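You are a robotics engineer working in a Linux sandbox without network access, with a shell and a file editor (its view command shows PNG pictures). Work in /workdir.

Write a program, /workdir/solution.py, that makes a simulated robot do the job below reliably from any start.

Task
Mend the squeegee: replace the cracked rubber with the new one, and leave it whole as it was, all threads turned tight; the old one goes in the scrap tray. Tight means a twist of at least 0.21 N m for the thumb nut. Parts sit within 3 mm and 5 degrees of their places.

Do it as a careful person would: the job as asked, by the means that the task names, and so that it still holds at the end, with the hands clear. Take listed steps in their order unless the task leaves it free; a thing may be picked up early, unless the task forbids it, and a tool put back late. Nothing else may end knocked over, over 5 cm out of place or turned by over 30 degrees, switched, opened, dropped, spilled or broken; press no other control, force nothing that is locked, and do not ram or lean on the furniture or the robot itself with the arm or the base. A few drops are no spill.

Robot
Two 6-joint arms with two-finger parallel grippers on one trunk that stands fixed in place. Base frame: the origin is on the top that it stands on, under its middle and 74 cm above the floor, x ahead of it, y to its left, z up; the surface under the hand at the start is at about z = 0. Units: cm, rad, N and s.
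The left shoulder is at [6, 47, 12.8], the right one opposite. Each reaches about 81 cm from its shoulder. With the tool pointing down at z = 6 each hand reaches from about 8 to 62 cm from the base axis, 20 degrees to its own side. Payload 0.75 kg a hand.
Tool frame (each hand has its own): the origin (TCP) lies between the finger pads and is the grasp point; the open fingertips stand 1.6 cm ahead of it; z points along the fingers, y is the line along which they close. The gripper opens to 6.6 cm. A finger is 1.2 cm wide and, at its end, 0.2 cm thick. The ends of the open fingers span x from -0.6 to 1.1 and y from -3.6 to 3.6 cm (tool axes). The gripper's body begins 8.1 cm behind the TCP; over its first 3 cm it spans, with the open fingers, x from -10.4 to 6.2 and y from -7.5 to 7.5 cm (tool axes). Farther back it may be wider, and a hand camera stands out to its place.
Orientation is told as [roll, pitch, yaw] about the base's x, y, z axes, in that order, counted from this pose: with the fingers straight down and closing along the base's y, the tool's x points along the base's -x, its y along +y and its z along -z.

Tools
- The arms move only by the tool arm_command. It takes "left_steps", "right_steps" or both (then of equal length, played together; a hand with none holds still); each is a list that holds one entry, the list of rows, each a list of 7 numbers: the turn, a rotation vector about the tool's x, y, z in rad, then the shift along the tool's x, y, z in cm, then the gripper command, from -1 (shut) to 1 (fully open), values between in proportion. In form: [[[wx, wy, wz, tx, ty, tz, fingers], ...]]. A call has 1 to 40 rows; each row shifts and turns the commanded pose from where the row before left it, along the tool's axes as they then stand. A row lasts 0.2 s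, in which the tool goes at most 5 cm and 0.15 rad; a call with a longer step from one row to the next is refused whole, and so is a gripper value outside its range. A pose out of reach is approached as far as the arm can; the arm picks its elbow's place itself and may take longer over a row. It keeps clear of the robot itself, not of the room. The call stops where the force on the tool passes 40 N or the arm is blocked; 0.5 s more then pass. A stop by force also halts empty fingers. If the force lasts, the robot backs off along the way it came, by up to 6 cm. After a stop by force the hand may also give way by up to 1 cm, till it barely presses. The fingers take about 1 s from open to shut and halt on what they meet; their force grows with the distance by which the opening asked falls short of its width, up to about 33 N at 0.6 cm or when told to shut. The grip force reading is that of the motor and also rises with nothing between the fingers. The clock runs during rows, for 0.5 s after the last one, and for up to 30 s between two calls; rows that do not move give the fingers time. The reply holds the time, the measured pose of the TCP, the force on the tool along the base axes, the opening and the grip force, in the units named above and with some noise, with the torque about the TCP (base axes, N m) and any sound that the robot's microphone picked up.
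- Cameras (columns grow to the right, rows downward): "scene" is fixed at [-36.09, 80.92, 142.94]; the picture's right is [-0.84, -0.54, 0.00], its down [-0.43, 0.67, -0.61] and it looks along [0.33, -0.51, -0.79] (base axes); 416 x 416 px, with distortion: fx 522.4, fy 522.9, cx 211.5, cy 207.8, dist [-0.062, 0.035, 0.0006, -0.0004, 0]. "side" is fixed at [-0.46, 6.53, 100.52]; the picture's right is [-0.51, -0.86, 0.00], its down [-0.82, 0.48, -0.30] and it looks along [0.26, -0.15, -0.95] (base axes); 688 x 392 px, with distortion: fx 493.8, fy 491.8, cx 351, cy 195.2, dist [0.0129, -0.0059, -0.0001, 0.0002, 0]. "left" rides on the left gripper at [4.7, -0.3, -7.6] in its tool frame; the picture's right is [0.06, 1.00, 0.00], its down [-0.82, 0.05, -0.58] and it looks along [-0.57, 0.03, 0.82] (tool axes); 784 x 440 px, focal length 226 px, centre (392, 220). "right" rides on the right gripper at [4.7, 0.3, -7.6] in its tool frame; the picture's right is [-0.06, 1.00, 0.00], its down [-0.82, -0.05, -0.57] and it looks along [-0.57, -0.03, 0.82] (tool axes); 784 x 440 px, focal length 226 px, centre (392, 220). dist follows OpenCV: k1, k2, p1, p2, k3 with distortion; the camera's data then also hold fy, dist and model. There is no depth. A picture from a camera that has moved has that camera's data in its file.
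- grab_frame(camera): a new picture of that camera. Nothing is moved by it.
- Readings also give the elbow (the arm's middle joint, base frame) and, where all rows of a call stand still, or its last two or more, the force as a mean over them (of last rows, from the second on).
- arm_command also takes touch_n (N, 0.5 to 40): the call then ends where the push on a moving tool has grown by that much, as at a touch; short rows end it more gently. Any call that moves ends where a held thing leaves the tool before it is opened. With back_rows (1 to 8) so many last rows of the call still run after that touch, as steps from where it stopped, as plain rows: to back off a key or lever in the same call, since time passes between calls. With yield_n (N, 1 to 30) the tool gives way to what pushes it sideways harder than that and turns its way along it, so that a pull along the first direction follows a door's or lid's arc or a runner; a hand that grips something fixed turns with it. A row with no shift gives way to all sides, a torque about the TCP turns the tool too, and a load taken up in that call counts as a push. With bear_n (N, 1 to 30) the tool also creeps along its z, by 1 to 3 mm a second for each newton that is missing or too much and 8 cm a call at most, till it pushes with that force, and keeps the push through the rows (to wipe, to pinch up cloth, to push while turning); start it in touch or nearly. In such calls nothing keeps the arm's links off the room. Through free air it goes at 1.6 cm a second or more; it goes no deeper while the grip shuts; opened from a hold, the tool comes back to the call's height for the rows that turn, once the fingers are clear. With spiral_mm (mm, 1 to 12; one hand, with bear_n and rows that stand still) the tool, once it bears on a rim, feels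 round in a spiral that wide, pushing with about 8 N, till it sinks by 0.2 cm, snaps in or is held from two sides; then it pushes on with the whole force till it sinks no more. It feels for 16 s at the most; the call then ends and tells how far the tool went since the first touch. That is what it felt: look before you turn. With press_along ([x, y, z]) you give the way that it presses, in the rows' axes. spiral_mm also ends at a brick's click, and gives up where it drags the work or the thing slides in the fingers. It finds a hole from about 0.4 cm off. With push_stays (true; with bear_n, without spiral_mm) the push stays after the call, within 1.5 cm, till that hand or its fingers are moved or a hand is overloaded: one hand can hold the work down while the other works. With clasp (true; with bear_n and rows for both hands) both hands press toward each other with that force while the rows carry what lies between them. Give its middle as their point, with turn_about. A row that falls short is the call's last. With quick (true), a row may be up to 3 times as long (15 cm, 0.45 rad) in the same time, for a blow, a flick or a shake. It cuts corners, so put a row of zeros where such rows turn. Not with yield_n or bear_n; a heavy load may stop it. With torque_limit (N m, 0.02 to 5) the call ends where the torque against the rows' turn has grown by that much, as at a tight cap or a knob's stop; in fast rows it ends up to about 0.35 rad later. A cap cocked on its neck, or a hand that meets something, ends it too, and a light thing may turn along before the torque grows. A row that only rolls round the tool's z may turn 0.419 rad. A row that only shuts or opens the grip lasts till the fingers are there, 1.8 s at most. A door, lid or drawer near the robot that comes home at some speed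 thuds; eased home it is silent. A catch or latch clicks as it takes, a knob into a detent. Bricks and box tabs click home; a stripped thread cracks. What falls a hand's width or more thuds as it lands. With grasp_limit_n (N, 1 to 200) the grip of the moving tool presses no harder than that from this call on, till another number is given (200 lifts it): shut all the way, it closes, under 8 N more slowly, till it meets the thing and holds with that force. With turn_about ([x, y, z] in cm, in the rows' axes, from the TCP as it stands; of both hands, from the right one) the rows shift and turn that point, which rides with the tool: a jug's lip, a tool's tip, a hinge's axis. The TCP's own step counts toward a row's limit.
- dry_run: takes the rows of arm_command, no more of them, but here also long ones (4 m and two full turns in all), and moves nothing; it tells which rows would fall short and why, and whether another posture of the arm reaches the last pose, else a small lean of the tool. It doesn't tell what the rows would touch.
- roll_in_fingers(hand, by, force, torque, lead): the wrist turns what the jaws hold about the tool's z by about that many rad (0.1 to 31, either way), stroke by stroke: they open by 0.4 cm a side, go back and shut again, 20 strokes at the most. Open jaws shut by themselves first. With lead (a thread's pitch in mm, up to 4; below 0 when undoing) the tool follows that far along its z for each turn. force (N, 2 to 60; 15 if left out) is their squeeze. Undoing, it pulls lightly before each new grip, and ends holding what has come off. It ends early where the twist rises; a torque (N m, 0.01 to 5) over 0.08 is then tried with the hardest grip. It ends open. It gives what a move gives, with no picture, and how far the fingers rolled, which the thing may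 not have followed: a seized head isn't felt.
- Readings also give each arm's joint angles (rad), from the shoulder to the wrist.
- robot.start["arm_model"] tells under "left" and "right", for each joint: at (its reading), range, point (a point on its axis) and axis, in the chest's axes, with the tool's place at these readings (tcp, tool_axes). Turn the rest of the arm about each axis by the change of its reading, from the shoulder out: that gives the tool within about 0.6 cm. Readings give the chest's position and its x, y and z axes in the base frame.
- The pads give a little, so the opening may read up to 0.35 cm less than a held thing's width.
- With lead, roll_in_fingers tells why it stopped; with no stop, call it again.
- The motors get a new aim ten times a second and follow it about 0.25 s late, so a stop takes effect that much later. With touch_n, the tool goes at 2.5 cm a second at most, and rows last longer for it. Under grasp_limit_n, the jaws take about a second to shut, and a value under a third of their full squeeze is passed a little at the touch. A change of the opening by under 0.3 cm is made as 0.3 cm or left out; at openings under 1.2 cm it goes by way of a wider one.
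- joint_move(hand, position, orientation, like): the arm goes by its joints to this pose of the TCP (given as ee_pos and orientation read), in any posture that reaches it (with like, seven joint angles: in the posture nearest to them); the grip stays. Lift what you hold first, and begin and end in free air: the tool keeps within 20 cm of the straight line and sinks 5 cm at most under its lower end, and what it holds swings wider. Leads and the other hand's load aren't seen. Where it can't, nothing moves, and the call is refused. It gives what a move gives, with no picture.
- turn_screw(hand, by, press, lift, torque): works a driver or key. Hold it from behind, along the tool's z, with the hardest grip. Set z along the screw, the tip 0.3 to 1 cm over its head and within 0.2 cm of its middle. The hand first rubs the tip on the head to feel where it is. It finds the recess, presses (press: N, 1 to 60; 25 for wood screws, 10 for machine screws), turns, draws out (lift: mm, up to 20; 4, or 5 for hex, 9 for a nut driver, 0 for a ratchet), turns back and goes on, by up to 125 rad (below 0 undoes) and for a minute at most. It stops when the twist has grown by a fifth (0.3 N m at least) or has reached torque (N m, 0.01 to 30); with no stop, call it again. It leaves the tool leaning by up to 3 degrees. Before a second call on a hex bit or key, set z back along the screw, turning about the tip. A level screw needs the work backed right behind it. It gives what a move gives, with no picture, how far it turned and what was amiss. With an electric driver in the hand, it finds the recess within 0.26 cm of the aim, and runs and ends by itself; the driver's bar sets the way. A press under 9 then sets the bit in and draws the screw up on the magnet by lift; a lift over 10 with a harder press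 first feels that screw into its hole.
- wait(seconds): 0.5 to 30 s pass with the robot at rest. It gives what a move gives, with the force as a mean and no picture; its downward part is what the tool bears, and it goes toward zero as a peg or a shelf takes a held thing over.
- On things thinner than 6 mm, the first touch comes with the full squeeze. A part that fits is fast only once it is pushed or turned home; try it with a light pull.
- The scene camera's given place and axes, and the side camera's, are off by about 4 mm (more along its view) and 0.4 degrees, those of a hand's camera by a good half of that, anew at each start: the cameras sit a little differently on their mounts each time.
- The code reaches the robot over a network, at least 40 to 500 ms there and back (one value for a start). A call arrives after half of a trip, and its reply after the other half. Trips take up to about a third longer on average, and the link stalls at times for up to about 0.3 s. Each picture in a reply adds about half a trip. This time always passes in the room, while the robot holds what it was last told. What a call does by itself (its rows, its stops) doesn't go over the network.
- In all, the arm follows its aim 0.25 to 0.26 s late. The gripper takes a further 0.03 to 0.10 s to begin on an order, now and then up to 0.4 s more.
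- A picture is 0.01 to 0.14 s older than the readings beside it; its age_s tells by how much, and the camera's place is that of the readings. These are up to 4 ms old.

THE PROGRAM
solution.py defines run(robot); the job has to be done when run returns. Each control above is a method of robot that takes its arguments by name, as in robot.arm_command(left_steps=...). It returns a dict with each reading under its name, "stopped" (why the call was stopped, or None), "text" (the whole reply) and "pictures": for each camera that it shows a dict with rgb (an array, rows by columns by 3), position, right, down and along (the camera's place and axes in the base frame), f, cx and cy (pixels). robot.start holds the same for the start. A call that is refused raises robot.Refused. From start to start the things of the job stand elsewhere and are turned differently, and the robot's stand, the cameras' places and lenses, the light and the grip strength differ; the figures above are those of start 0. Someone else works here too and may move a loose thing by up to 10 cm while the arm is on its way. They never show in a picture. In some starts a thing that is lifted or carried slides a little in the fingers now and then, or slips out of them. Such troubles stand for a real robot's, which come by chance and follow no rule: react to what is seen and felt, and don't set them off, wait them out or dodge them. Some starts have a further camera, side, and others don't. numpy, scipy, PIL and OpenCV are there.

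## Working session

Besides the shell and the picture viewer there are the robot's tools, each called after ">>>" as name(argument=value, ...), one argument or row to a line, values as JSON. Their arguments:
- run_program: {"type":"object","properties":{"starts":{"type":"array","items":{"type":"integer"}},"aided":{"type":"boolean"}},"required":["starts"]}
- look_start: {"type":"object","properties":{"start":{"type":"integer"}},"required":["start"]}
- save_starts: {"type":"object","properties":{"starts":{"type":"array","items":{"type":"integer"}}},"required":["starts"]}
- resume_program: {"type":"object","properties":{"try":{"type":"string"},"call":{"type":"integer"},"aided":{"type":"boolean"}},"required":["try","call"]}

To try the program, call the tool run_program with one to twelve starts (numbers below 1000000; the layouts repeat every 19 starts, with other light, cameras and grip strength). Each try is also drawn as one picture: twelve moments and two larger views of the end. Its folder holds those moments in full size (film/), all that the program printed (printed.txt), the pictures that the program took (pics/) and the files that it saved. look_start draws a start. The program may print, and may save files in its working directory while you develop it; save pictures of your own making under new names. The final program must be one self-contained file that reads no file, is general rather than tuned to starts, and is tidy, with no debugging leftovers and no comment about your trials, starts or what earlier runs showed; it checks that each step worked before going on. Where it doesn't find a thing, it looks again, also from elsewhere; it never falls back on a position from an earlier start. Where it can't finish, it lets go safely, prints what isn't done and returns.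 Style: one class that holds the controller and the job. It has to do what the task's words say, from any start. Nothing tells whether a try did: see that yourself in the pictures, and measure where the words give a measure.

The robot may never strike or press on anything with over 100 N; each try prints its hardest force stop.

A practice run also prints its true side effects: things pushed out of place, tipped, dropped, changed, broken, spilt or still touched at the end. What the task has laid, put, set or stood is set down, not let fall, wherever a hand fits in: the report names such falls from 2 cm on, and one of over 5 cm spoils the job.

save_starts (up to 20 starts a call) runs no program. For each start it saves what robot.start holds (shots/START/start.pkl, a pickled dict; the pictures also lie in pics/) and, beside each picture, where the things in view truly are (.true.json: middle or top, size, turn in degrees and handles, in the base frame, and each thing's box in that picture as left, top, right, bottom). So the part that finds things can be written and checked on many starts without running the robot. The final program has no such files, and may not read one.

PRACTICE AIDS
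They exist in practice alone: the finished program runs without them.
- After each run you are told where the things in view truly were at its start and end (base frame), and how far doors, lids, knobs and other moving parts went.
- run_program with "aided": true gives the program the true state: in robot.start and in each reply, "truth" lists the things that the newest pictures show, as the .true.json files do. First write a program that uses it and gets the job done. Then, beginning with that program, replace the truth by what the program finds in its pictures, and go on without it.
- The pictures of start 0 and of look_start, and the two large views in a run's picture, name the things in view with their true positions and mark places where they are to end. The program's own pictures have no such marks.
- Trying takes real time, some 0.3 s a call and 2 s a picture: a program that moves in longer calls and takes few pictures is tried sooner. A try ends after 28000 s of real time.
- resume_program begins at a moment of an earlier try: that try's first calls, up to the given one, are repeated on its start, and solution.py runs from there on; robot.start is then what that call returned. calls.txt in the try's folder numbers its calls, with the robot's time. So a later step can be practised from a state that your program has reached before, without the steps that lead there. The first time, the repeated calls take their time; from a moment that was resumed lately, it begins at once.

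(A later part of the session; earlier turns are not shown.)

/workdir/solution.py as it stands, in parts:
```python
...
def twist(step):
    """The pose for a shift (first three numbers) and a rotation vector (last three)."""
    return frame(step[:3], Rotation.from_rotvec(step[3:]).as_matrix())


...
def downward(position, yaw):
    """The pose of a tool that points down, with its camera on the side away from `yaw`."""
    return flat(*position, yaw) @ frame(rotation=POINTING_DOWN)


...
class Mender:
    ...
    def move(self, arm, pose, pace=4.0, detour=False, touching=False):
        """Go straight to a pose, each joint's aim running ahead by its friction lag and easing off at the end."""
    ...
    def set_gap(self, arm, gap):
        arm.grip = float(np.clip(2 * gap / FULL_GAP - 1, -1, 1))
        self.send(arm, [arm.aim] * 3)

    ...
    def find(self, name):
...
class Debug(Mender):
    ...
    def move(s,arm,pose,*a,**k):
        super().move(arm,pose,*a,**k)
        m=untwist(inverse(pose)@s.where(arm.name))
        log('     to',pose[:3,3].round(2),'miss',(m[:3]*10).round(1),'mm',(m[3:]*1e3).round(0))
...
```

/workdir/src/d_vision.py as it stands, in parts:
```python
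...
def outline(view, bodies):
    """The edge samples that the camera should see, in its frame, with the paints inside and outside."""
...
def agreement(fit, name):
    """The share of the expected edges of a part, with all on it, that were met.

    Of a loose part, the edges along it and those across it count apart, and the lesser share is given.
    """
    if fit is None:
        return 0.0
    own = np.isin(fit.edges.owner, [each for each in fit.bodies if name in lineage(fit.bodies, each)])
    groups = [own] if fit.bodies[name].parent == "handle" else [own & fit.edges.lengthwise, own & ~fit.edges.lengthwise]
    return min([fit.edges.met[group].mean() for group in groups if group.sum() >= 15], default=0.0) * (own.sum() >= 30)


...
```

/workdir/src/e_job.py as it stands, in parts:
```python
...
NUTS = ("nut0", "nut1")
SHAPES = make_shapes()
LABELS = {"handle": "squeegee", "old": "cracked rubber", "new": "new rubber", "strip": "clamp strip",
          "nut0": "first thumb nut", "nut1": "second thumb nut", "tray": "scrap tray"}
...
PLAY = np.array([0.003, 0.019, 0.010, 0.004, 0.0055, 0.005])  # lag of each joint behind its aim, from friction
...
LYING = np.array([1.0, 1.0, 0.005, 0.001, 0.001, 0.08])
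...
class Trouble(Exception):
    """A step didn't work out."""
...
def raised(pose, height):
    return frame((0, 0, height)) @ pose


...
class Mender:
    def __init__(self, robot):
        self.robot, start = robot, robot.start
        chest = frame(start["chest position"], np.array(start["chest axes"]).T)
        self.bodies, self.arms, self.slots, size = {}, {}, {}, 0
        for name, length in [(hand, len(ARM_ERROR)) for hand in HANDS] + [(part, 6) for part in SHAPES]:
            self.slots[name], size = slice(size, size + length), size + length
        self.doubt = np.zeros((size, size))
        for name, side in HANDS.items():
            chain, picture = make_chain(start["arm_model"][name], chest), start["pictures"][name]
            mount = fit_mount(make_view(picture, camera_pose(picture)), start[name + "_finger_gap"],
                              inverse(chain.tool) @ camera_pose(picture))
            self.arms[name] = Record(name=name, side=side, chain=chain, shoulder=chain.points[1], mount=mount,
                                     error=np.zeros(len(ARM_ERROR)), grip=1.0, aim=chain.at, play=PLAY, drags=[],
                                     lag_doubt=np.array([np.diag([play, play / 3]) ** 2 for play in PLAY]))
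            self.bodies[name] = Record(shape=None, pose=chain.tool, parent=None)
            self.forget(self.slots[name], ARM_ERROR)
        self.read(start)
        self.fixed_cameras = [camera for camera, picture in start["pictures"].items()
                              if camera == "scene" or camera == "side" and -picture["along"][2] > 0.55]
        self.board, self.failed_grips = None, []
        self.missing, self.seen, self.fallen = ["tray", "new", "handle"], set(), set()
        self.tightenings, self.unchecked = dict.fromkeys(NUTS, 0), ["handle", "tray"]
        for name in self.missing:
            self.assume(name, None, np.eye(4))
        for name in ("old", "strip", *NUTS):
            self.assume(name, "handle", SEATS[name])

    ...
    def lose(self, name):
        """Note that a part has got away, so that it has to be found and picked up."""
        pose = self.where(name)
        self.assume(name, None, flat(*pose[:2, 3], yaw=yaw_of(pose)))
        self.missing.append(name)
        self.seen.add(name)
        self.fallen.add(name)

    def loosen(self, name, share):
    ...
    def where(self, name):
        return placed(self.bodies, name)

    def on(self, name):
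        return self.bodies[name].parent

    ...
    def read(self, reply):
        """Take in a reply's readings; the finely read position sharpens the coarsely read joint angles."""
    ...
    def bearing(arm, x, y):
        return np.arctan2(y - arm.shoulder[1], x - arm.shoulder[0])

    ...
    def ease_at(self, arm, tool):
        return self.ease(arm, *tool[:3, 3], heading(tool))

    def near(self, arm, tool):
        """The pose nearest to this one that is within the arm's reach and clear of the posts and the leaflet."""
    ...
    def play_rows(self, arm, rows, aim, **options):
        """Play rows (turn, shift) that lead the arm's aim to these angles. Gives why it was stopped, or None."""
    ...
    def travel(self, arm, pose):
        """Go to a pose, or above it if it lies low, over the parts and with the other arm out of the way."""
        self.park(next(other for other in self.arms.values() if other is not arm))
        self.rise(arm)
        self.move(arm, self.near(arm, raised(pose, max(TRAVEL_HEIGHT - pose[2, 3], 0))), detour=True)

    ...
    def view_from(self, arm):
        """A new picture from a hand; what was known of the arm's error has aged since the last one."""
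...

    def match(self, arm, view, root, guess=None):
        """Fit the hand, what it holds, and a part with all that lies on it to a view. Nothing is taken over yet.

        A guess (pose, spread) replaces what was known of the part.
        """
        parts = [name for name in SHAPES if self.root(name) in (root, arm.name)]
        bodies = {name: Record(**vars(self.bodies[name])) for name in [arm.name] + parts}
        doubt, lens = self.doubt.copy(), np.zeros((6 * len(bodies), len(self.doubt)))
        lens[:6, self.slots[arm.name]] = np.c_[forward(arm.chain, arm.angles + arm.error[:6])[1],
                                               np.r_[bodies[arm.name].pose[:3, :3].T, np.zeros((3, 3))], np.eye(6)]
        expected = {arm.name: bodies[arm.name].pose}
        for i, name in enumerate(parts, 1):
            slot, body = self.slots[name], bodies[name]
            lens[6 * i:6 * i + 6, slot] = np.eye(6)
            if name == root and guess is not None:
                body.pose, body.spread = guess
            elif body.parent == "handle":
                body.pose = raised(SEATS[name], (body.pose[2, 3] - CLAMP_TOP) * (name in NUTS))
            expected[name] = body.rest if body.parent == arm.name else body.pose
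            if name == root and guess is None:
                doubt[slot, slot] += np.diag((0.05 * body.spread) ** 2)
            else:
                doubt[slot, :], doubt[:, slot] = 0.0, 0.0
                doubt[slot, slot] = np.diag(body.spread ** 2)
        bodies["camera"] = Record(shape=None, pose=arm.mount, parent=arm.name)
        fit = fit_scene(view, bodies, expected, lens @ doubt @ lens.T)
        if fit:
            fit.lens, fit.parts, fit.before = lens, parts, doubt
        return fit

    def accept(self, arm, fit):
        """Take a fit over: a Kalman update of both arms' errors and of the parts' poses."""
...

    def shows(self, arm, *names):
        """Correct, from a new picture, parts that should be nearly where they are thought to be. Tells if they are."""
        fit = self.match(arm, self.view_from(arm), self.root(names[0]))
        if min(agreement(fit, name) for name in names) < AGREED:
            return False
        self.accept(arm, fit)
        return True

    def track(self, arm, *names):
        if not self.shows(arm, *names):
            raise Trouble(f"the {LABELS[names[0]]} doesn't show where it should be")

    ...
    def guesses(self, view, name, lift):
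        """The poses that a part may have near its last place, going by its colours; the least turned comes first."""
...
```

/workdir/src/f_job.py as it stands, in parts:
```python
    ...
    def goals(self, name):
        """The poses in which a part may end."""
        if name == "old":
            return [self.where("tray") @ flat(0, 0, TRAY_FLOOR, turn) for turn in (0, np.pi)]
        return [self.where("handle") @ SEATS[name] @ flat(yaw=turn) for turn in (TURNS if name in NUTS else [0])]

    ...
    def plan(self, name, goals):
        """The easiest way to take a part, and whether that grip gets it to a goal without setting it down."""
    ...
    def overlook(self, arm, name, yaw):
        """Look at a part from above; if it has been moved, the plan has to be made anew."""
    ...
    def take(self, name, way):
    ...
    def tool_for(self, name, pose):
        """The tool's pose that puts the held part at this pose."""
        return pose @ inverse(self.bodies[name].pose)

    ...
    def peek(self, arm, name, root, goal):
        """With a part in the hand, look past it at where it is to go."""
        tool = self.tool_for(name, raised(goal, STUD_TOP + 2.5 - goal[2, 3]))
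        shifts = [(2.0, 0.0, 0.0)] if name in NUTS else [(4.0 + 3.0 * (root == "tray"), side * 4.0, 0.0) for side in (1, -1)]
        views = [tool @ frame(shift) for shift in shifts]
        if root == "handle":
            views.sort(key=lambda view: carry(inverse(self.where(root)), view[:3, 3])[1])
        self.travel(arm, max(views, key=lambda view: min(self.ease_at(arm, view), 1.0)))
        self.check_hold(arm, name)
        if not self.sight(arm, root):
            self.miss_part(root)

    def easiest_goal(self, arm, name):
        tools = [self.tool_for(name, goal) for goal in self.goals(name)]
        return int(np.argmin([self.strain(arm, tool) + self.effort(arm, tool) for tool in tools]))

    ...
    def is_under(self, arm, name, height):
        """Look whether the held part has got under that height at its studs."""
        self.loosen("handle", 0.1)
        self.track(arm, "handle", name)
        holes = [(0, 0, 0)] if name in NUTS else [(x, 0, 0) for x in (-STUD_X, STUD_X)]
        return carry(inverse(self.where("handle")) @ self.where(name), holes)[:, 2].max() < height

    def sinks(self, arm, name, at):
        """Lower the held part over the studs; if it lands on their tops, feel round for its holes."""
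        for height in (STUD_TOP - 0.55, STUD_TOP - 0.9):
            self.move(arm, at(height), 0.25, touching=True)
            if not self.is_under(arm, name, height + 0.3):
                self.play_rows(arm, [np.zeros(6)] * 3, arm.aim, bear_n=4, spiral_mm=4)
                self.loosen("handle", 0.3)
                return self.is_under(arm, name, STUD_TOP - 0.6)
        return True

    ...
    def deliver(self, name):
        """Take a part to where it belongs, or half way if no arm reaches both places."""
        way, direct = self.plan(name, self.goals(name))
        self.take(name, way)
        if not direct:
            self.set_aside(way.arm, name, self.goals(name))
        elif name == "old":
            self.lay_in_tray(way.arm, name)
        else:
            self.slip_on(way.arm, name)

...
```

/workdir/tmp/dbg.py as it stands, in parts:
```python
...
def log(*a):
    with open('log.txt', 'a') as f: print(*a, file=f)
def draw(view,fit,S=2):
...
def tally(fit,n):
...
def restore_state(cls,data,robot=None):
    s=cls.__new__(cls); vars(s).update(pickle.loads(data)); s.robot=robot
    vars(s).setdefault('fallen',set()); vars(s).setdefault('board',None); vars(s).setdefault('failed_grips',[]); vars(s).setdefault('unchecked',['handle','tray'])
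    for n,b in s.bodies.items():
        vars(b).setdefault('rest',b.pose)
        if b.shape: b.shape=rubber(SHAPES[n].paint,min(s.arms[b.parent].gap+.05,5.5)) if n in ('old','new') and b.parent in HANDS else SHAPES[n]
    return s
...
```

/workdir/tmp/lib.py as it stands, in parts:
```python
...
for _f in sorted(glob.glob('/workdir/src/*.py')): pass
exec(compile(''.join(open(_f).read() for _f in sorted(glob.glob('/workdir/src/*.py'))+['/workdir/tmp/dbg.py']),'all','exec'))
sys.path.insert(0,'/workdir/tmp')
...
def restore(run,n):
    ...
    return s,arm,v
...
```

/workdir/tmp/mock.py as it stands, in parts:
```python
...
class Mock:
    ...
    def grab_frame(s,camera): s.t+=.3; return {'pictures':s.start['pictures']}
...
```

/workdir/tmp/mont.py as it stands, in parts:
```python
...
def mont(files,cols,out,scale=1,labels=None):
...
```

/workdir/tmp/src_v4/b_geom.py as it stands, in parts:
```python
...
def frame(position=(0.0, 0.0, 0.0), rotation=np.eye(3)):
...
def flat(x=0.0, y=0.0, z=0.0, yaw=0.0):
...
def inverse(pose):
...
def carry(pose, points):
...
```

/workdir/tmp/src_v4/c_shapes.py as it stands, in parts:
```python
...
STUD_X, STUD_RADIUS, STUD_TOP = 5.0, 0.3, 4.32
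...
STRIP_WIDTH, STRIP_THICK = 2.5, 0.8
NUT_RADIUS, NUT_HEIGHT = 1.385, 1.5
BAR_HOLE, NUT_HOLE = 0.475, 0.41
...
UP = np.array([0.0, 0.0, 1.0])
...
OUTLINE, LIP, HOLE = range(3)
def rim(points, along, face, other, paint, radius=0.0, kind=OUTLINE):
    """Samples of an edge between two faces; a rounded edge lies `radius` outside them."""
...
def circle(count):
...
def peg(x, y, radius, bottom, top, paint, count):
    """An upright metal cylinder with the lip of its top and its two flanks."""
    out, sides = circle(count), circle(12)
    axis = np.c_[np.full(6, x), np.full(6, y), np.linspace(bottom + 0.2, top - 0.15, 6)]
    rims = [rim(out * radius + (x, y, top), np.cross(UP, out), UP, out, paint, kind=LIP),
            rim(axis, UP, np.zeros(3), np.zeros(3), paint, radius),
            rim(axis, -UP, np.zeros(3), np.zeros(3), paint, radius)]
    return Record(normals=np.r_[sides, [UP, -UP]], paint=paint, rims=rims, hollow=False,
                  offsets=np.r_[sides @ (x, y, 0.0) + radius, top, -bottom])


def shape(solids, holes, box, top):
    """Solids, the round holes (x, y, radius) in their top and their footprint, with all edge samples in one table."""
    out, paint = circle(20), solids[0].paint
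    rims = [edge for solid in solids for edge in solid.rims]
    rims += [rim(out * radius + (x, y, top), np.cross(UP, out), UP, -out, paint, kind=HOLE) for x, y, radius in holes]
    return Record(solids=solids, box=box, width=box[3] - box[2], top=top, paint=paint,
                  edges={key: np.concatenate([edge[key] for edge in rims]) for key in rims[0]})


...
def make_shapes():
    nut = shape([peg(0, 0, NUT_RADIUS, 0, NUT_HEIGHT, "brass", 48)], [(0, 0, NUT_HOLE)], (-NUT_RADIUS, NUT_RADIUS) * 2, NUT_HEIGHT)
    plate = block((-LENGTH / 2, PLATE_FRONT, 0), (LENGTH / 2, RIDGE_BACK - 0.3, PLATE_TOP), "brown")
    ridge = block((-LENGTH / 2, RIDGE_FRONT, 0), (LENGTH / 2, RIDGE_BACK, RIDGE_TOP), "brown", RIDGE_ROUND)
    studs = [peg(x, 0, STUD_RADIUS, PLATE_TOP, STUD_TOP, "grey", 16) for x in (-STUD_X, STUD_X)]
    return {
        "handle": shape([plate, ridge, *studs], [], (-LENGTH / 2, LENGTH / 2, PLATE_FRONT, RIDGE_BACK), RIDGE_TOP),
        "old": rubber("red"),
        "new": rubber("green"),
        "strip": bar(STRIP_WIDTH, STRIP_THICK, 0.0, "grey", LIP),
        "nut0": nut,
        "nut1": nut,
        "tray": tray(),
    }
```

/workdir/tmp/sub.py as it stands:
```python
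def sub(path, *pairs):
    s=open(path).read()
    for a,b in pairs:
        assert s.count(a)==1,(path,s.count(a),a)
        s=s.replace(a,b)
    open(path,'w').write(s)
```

View /workdir/runs/026_start118/film.png

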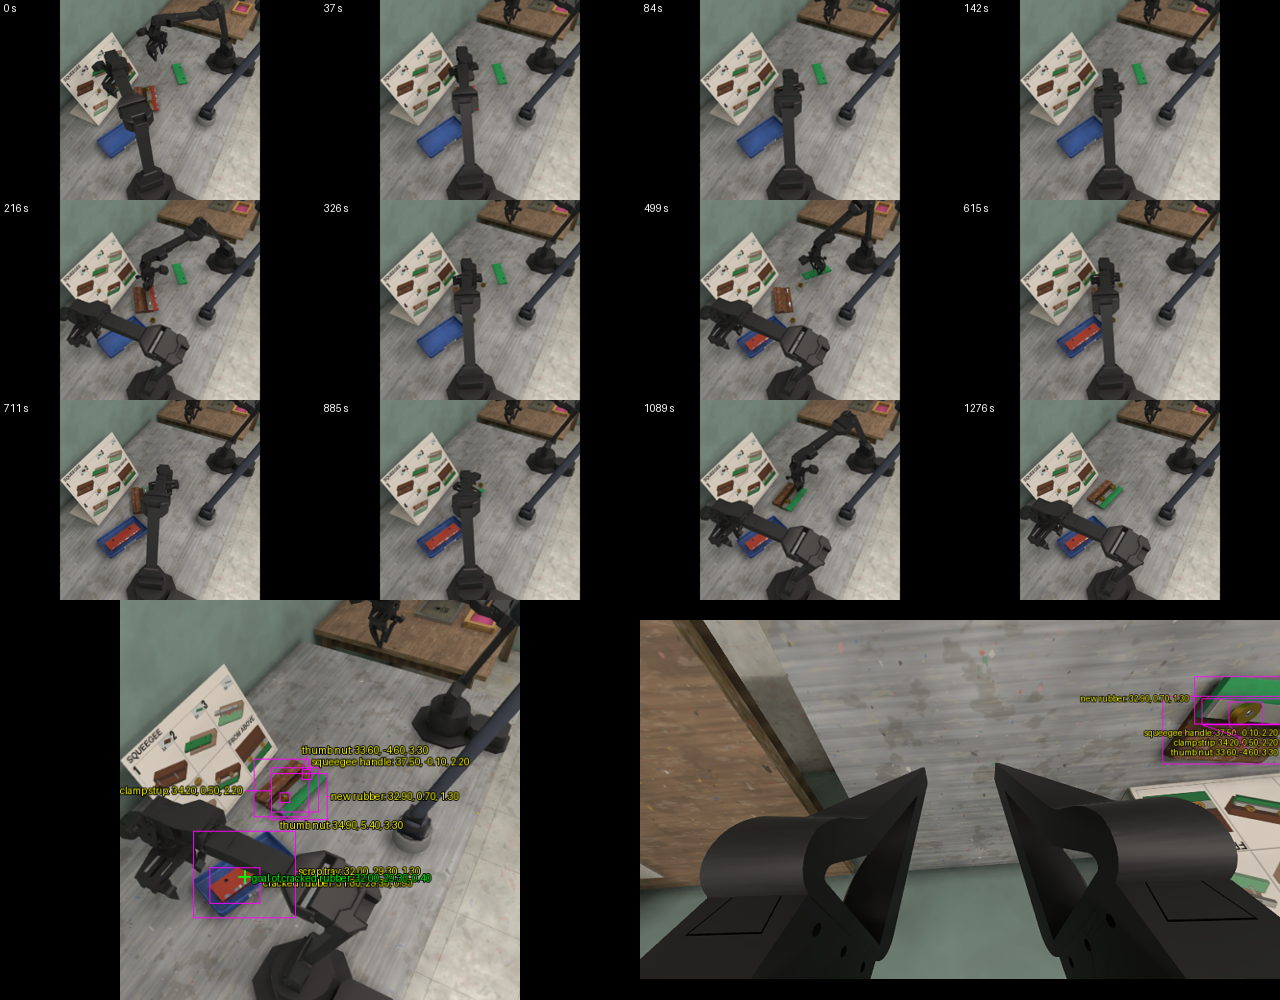

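```bash
cd /workdir; cp -r src tmp/src_v5; cat > tmp/e.py <<'E'
exec(open('tmp/sub.py').read())
sub('src/d_vision.py',('(own.sum() >= 30)','(own.sum() >= 20)'))
sub('src/e_job.py',
('aim=chain.at, play=PLAY, drags=[],','aim=chain.at, play=PLAY, drags=[], knows=set(),'),
('''    def match(self, arm, view, root, guess=None):''','''    def stage(self, arm, root):
        """Copies of a hand, its camera, what it holds, and a part with all that lies on it."""
        bodies = {name: Record(**vars(body)) for name, body in self.bodies.items() if self.root(name) in (root, arm.name)}
        return {**bodies, "camera": Record(shape=None, pose=arm.mount, parent=arm.name)}

    def match(self, arm, view, root, guess=None):'''),
('''        parts = [name for name in SHAPES if self.root(name) in (root, arm.name)]
        bodies = {name: Record(**vars(self.bodies[name])) for name in [arm.name] + parts}
        doubt, lens = self.doubt.copy(), np.zeros((6 * len(bodies), len(self.doubt)))
''','''        bodies = self.stage(arm, root)
        parts = [name for name in SHAPES if name in bodies]
        doubt, lens = self.doubt.copy(), np.zeros((6 + 6 * len(parts), len(self.doubt)))
'''),
('''        bodies["camera"] = Record(shape=None, pose=arm.mount, parent=arm.name)
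        fit = fit_scene''','''        fit = fit_scene'''),
('''    def shows(self, arm, *names):''','''    def shows(self, arm, *names, root=None):'''),
('''self.view_from(arm), self.root(names[0]))''','''self.view_from(arm), root or self.root(names[0]))'''),
('''    def track(self, arm, *names):
        if not self.shows(arm, *names):''','''    def track(self, arm, *names, root=None):
        if not self.shows(arm, *names, root=root):'''),
('''            return False
        self.accept(arm, fit)
        return True

    def survey''','''            return False
        self.accept(arm, fit)
        arm.knows.add(name)
        return True

    def survey'''),
('''        self.missing.append(name)
        raise Trouble(f"the {LABELS[name]} isn't where it was")''','''        self.missing.append(name)
        for arm in self.arms.values():
            arm.knows.discard(name)
        raise Trouble(f"the {LABELS[name]} isn't where it was")'''))
sub('src/f_job.py',
('''        tool = self.tool_for(name, raised(goal, STUD_TOP + 2.5 - goal[2, 3]))
        shifts = [(2.0, 0.0, 0.0)] if name in NUTS else [(4.0 + 3.0 * (root == "tray"), side * 4.0, 0.0) for side in (1, -1)]
        views = [tool @ frame(shift) for shift in shifts]
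        if root == "handle":
            views.sort(key=lambda view: carry(inverse(self.where(root)), view[:3, 3])[1])
        self.travel(arm, max(views, key=lambda view: min(self.ease_at(arm, view), 1.0)))
''','''        tool, view = self.tool_for(name, raised(goal, STUD_TOP + 2.5 - goal[2, 3])), self.view_from(arm)

        def merit(pose):
            bodies = self.stage(arm, root)
            bodies[arm.name].pose = pose
            edges = outline(view, bodies)
            along, across = (((edges.owner != name) & (edges.lengthwise == way)).sum() for way in (True, False))
            return min(along, 25) + min(across, 80) - 4 * np.linalg.norm(pose[:2, 3] - tool[:2, 3])

        shifts = [(2.0, 0.0, 0.0)] if name in NUTS else product((4.0, 7.0), (-7.0, -4.0, 4.0, 7.0), [0.0])
        self.travel(arm, max((self.near(arm, tool @ frame(shift)) for shift in shifts), key=merit))
'''),
('''        self.track(arm, "handle", name)
        holes =''','''        self.track(arm, name, root="handle")
        holes ='''),
('''                self.play_rows(arm, [np.zeros(6)] * 3, arm.aim, bear_n=4, spiral_mm=4)
''','''                before = self.where(arm.name)
                self.play_rows(arm, [np.zeros(6)] * 3, arm.aim, bear_n=4, spiral_mm=4)
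                dragged = (self.where(arm.name) - before)[:2, 3]
                if np.linalg.norm(dragged) > 0.4:
                    self.bodies["handle"].pose = flat(*dragged) @ self.where("handle")
'''),
('''        way, direct = self.plan(name, self.goals(name))
        self.take(name, way)
''','''        place = "tray" if name == "old" else "handle"
        way, direct = self.plan(name, self.goals(name))
        while direct and place not in way.arm.knows:
            self.overlook(way.arm, place, self.bearing(way.arm, *self.where(place)[:2, 3]))
            way, direct = self.plan(name, self.goals(name))
        self.take(name, way)
'''))
sub('tmp/dbg.py',("    for n,b in s.bodies.items():\n        vars(b)","    for a in s.arms.values(): vars(a).setdefault('knows',set(SHAPES))\n    for n,b in s.bodies.items():\n        vars(b)"))
E
python tmp/e.py; cat > tmp/pk.py <<'E'
exec(open('/workdir/tmp/lib.py').read())
import re
class Stop(Exception): pass
for run in sys.argv[1:]:
    L=open(f'/workdir/runs/{run}/log.txt').read()
    for h,name,root,n in re.findall(r'== peek (\w+) (\w+) (\w+) .. @(\d+)',L):
        if name in NUTS: continue
        s,arm,v=restore(run,n)
        s.view_from=lambda a:v
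        goal=s.goals(name)[s.easiest_goal(arm,name)]
        tool=s.tool_for(name, raised(goal, STUD_TOP + 2.5 - goal[2, 3]))
        def trav(a,pose):
            b=s.stage(arm,root); b[arm.name].pose=pose; e=outline(v,b)
            print(run,name,(inverse(tool)@pose)[:2,3].round(1),[int(((e.owner!=name)&(e.lengthwise==w)).sum()) for w in (True,False)],'hy',carry(inverse(s.where(root)),pose[:3,3])[1].round(1)); raise Stop
        s.travel=trav
        try: s.peek(arm,name,root,goal)
        except Stop: pass
E
python tmp/pk.py 026_start{105,109,102,107,111,108}
```

```text
026_start105 old [ 7. -4.] [27, 58] hy 4.0
026_start105 new [1.6 3.7] [34, 54] hy -5.2
026_start105 new [1.5 3.6] [35, 61] hy -5.0
026_start105 strip [ 7. -4.] [78, 81] hy 4.1
026_start105 strip [7. 4.] [52, 95] hy -3.9
026_start109 old [ 7. -4.] [30, 58] hy 3.9
026_start109 new [ 4. -4.] [29, 101] hy -5.5
026_start109 new [ 4. -4.] [28, 105] hy -5.4
026_start109 new [4. 4.] [18, 88] hy -5.3
026_start109 strip [4. 4.] [73, 85] hy 4.1
026_start102 old [7. 4.] [26, 58] hy -4.1
026_start102 new [4. 4.] [27, 107] hy -5.4
026_start102 new [4. 4.] [28, 107] hy -5.4
026_start102 strip [ 4. -4.] [76, 86] hy 4.0
026_start107 old [ 7. -4.] [31, 57] hy 3.9
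026_start107 new [4. 7.] [45, 76] hy -8.3
026_start107 strip [ 4. -4.] [71, 86] hy 4.0
026_start107 strip [ 4. -4.] [72, 84] hy 4.0
026_start111 old [ 7. -4.] [31, 57] hy 3.9
026_start111 new [ 7. -4.] [29, 92] hy -5.5
026_start111 new [4. 4.] [29, 95] hy -5.5
026_start111 new [ 4. -4.] [28, 106] hy -5.4
026_start111 strip [ 4. -4.] [78, 82] hy 4.0
026_start108 old [4. 7.] [27, 49] hy 6.9
026_start108 new [4. 4.] [28, 105] hy -5.5
026_start108 strip [ 4. -4.] [74, 84] hy 3.9
```

```bash
cd /workdir; cat > tmp/probe3.py <<'E'

def run(robot):
    m=Mender(robot); m.survey()
    arm=m.arms['left']
    m.find('tray')
    for yaw in (-1.5,-0.3,-2.6): m.overlook(arm,'tray',yaw)
    m.travel(arm,downward((24,22,6),-0.95)); m.set_gap(arm,3.9)
    place=np.array([26,21.]); b=m.bearing(arm,*place)
    for lean in (0,35,42,50,60,0,-45,-55,-62,-70):
        P=downward((*place,9),b)@twist(np.array([0,0,0,0,np.radians(lean),0]))
        m.move(arm,P)
        for z in np.arange(8,-0.1,-0.25):
            try: m.move(arm,raised(P,z-9),touching=True)
            except Trouble as t: print(t); break
            if m.where('left')[2,3]-z>0.6: break
        T=m.where('left'); 
        r=robot.grab_frame(camera='scene'); r=robot.grab_frame(camera='left')
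        print(lean,'z',T[2,3].round(2),'lean',np.degrees(np.arctan2(T[2,0],-T[2,2])).round(1),arm.angles.round(2))
        m.move(arm,P)
E
cat src/*.py tmp/probe3.py > solution.py
```

```text
(no output)
```

>>> run_program(
  starts=[5,24],
  aided=true,
)

```text
start 5: the program crashed; ended at 259 s after 143 calls; force stops 0; side effects: none; picture: runs/027_start5/film.png
truly, at the start (base frame, cm): squeegee handle middle [15.0, -23.1, 2.2], turned -98.0 degrees; new rubber middle [32.0, -24.3, 0.5], turned -47.0 degrees; clamp strip middle [11.8, -22.7, 2.2], turned -98.0 degrees; thumb nut middle [12.5, -17.7, 3.3], turned -98.0 degrees; thumb nut middle [11.1, -27.6, 3.3], turned -98.0 degrees; cracked rubber middle [10.4, -22.5, 1.4], turned -98.0 degrees; scrap top [24.2, -0.5, 0.4], turned 17.0 degrees; lid middle [62.0, 79.0, 8.1], turned -80.0 degrees; empty brown ink tub middle [62.0, 79.0, 4.1], turned -80.0 degrees
truly, at the end (base frame, cm): squeegee handle middle [15.0, -23.1, 2.2], turned -98.0 degrees; new rubber middle [32.0, -24.3, 0.5], turned -47.0 degrees; clamp strip middle [11.8, -22.7, 2.2], turned -98.0 degrees; thumb nut middle [12.5, -17.7, 3.3], turned -98.0 degrees; thumb nut middle [11.1, -27.6, 3.3], turned -98.0 degrees; cracked rubber middle [10.4, -22.5, 1.4], turned -98.0 degrees; scrap top [24.4, -0.9, 0.4], turned 17.0 degrees; scrap tray middle [24.4, -0.9, 1.3], turned 17.0 degrees; squeegee leaflet middle [59.9, -4.4, 13.3], turned -91.0 degrees
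0 z 1.65 lean -0.6 [ 0.9   0.14  2.17 -0.01  0.9   0.01]
35 z 1.5 lean 35.3 [ 0.9   0.52  1.69 -0.01  1.62 -0.  ]
42 z 1.43 lean 41.1 [ 0.9   0.6   1.61 -0.01  1.73 -0.01]
50 z 3.44 lean 48.8 [ 0.9   0.65  1.5  -0.01  1.92 -0.01]
Traceback (most recent call last):
  File "solution.py", line 1551, in run
    m.move(arm,P)
    ~~~~~~^^^^^^^
  File "solution.py", line 819, in move
    raise Trouble(f"a place is out of the {arm.name} arm's reach")
<run_path>.Trouble: a place is out of the left arm's reach

start 24: the program crashed; ended at 239 s after 148 calls; force stops 0; side effects: none; picture: runs/027_start24/film.png
truly, at the start (base frame, cm): squeegee handle middle [15.0, -23.1, 2.2], turned -98.0 degrees; new rubber middle [32.0, -24.3, 0.5], turned -47.0 degrees; clamp strip middle [11.8, -22.7, 2.2], turned -98.0 degrees; thumb nut middle [12.5, -17.7, 3.3], turned -98.0 degrees; thumb nut middle [11.1, -27.6, 3.3], turned -98.0 degrees; cracked rubber middle [10.4, -22.5, 1.4], turned -98.0 degrees; scrap top [24.2, -0.5, 0.4], turned 17.0 degrees; scrap tray middle [24.2, -0.5, 1.3], turned 17.0 degrees; lid middle [62.0, 79.0, 8.1], turned -80.0 degrees; empty brown ink tub middle [62.0, 79.0, 4.1], turned -80.0 degrees
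truly, at the end (base frame, cm): squeegee handle middle [15.0, -23.1, 2.2], turned -98.0 degrees; new rubber middle [32.0, -24.3, 0.5], turned -47.0 degrees; clamp strip middle [11.8, -22.7, 2.2], turned -98.0 degrees; thumb nut middle [12.5, -17.7, 3.3], turned -98.0 degrees; thumb nut middle [11.1, -27.6, 3.3], turned -98.0 degrees; cracked rubber middle [10.4, -22.5, 1.4], turned -98.0 degrees; scrap top [24.0, -0.9, 0.4], turned 17.0 degrees; scrap tray middle [24.0, -0.9, 1.3], turned 17.0 degrees; squeegee leaflet middle [59.9, -4.4, 13.3], turned -91.0 degrees
0 z 1.67 lean -0.2 [ 0.88  0.15  2.14 -0.01  0.92  0.01]
35 z 1.65 lean 34.7 [ 0.89  0.53  1.68 -0.01  1.62  0.  ]
42 z 1.62 lean 41.5 [ 0.89  0.61  1.59 -0.01  1.75  0.  ]
50 z 1.86 lean 49.7 [ 0.89  0.7   1.49 -0.02  1.9   0.01]
Traceback (most recent call last):
  File "solution.py", line 1551, in run
    m.move(arm,P)
    ~~~~~~^^^^^^^
  File "solution.py", line 819, in move
    raise Trouble(f"a place is out of the {arm.name} arm's reach")
<run_path>.Trouble: a place is out of the left arm's reach
```

```bash
cd /workdir; sed -i 's/place=np.array(\[26,21.\])/place=np.array([38,36.])/; s/(0,35,42,50,60,0,-45,-55,-62,-70)/(0,40,45,50,0,-45,-55,-62,-70)/; s/downward((24,22,6),-0.95)/downward((38,36,9),-0.3)/; s/np.arange(8,-0.1,-0.25)/np.r_[6,np.arange(4.5,-0.1,-0.25)]/' tmp/probe3.py; cat src/*.py tmp/probe3.py > solution.py
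```

```text
(no output)
```

>>> run_program(
  starts=[5],
  aided=true,
)

```text
start 5: the program ran to its end; ended at 355 s after 197 calls; force stops 1, the hardest at 40 N; side effects: none; picture: runs/028_start5/film.png
truly, at the start (base frame, cm): squeegee handle middle [15.0, -23.1, 2.2], turned -98.0 degrees; new rubber middle [32.0, -24.3, 0.5], turned -47.0 degrees; clamp strip middle [11.8, -22.7, 2.2], turned -98.0 degrees; thumb nut middle [12.5, -17.7, 3.3], turned -98.0 degrees; thumb nut middle [11.1, -27.6, 3.3], turned -98.0 degrees; cracked rubber middle [10.4, -22.5, 1.4], turned -98.0 degrees; scrap top [24.2, -0.5, 0.4], turned 17.0 degrees; lid middle [62.0, 79.0, 8.1], turned -80.0 degrees; empty brown ink tub middle [62.0, 79.0, 4.1], turned -80.0 degrees
truly, at the end (base frame, cm): squeegee handle middle [15.0, -23.1, 2.2], turned -98.0 degrees; new rubber middle [32.0, -24.3, 0.5], turned -47.0 degrees; clamp strip middle [11.8, -22.7, 2.2], turned -98.0 degrees; thumb nut middle [12.5, -17.7, 3.3], turned -98.0 degrees; thumb nut middle [11.1, -27.6, 3.3], turned -98.0 degrees; cracked rubber middle [10.4, -22.5, 1.4], turned -98.0 degrees; scrap top [24.2, -0.5, 0.4], turned 17.0 degrees; scrap tray middle [24.2, -0.5, 1.3], turned 17.0 degrees
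0 z 1.68 lean -0.5 [0.32 0.17 2.11 0.01 0.92 0.01]
40 z 1.46 lean 39.6 [0.32 0.61 1.57 0.   1.73 0.01]
45 z 1.38 lean 44.8 [ 0.32  0.67  1.51 -0.    1.82 -0.  ]
50 z 1.55 lean 49.2 [ 0.32  0.72  1.44 -0.01  1.91  0.01]
0 z 1.64 lean -0.6 [ 0.33  0.17  2.11 -0.01  0.92  0.01]
-45 z 1.68 lean -46.2 [ 0.32  0.02  2.68 -0.   -0.29  0.  ]
-55 z 1.44 lean -56.4 [ 0.32  0.13  2.76 -0.01 -0.66  0.01]
-62 z 1.56 lean -63.4 [ 0.32  0.24  2.79 -0.02 -0.92  0.01]
the left arm was stopped (stopped in row 4 (left hand): the force on the tool passed its limit at 40 N (the readings are from after the stop); the commanded pose is now the measured one)
-70 z 2.92 lean -71.6 [ 0.32  0.32  2.83 -0.01 -1.18  0.01]
```

```bash
cd /workdir; cat > tmp/e.py <<'E'
exec(open('tmp/sub.py').read())
sub('src/c_shapes.py',
('NUT_RADIUS, NUT_HEIGHT = 1.385, 1.5','NUT_RADIUS, NUT_HEIGHT, COLLAR_RADIUS, COLLAR_HEIGHT = 1.385, 1.5, 0.75, 0.6'),
('''    """An upright metal cylinder with the lip of its top and its two flanks."""
    out, sides = circle(count), circle(12)
    axis = np.c_[np.full(6, x), np.full(6, y), np.linspace(bottom + 0.2, top - 0.15, 6)]
    rims = [rim(out * radius + (x, y, top), np.cross(UP, out), UP, out, paint, kind=LIP),
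            rim(axis, UP, np.zeros(3), np.zeros(3), paint, radius),
            rim(axis, -UP, np.zeros(3), np.zeros(3), paint, radius)]
''','''    """An upright metal cylinder with the lips of its ends and its two flanks."""
    out, sides = circle(count), circle(12)
    axis = np.c_[np.full(6, x), np.full(6, y), np.linspace(bottom + 0.2, top - 0.15, 6)]
    rims = [rim(out * radius + (x, y, z), np.cross(UP, out), face, out, paint, kind=LIP) for z, face in ((top, UP), (bottom, -UP))]
    rims += [rim(axis, way, np.zeros(3), np.zeros(3), paint, radius) for way in (UP, -UP)]
'''),
('''    """Solids, the round holes (x, y, radius) in their top and their footprint, with all edge samples in one table."""''',
 '''    """Solids, the round holes (x, y, radius) through them and their footprint, with all edge samples in one table."""'''),
('''    rims += [rim(out * radius + (x, y, top), np.cross(UP, out), UP, -out, paint, kind=HOLE) for x, y, radius in holes]''',
 '''    rims += [rim(out * radius + (x, y, z), np.cross(UP, out), face, -out, paint, kind=HOLE)
             for x, y, radius in holes for z, face in ((top, UP), (0.0, -UP))]'''),
('''    nut = shape([peg(0, 0, NUT_RADIUS, 0, NUT_HEIGHT, "brass", 48)], [(0, 0, NUT_HOLE)], (-NUT_RADIUS, NUT_RADIUS) * 2, NUT_HEIGHT)
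''','''    nut = shape([peg(0, 0, NUT_RADIUS, COLLAR_HEIGHT, NUT_HEIGHT, "brass", 48), peg(0, 0, COLLAR_RADIUS, 0, COLLAR_HEIGHT, "brass", 24)],
                [(0, 0, NUT_HOLE)], (-NUT_RADIUS, NUT_RADIUS) * 2, NUT_HEIGHT)
'''))
E
python tmp/e.py; cat > tmp/col.py <<'E'
exec(open('/workdir/tmp/lib.py').read())
import os
ims=[]
FL=frame((0,0,1.5),np.diag([1.,-1,-1]))
for n in (382,386,388,390,415,413):
    if not os.path.exists(f'/workdir/runs/026_start118/v{n:04d}.pkl'): continue
    s,arm,v=restore('026_start118',n)
    if s.on('nut0') is not None: continue
    P=s.where('nut0'); P=flat(*P[:2,3]); out=[]
    if n==382: P=s.guesses(v,'nut0',0.0)[0]
    for g in (P,P@FL):
        f=s.match(arm,v,'nut0',(g,LYING)); out.append(tally(f,'nut0')); ims.append(draw(v,f,5)[130*5:240*5,340*5:450*5])
    print(n,out)
    if n==390:
      for ch in (.5,.6,.7):
        for cr in (.7,.75,.8,.85):
            s.bodies['nut0'].shape=shape([peg(0,0,NUT_RADIUS,ch,1.5,'brass',48),peg(0,0,cr,0,ch,'brass',24)],[(0,0,NUT_HOLE)],(-1,1)*2,1.5)
            f=s.match(arm,v,'nut0',(P@FL,LYING)); print(ch,cr,tally(f,'nut0'),end='; ')
        print()
mont(ims,4,'/workdir/tmp/m1.png',0.8)
E
python tmp/col.py
```

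```text
382 ['0/0+23/37', '0/0+41/52']
388 ['0/0+54/80', '0/0+87/104']
390 ['0/0+28/74', '0/0+69/88']
0.5 0.7 0/0+64/92; 0.5 0.75 0/0+79/89; 0.5 0.8 0/0+81/89; 0.5 0.85 0/0+82/86; 
0.6 0.7 0/0+63/89; 0.6 0.75 0/0+69/88; 0.6 0.8 0/0+72/87; 0.6 0.85 0/0+71/85; 
0.7 0.7 0/0+50/89; 0.7 0.75 0/0+57/88; 0.7 0.8 0/0+58/86; 0.7 0.85 0/0+60/86; 
413 ['0/0+56/75', '0/0+78/97']
```

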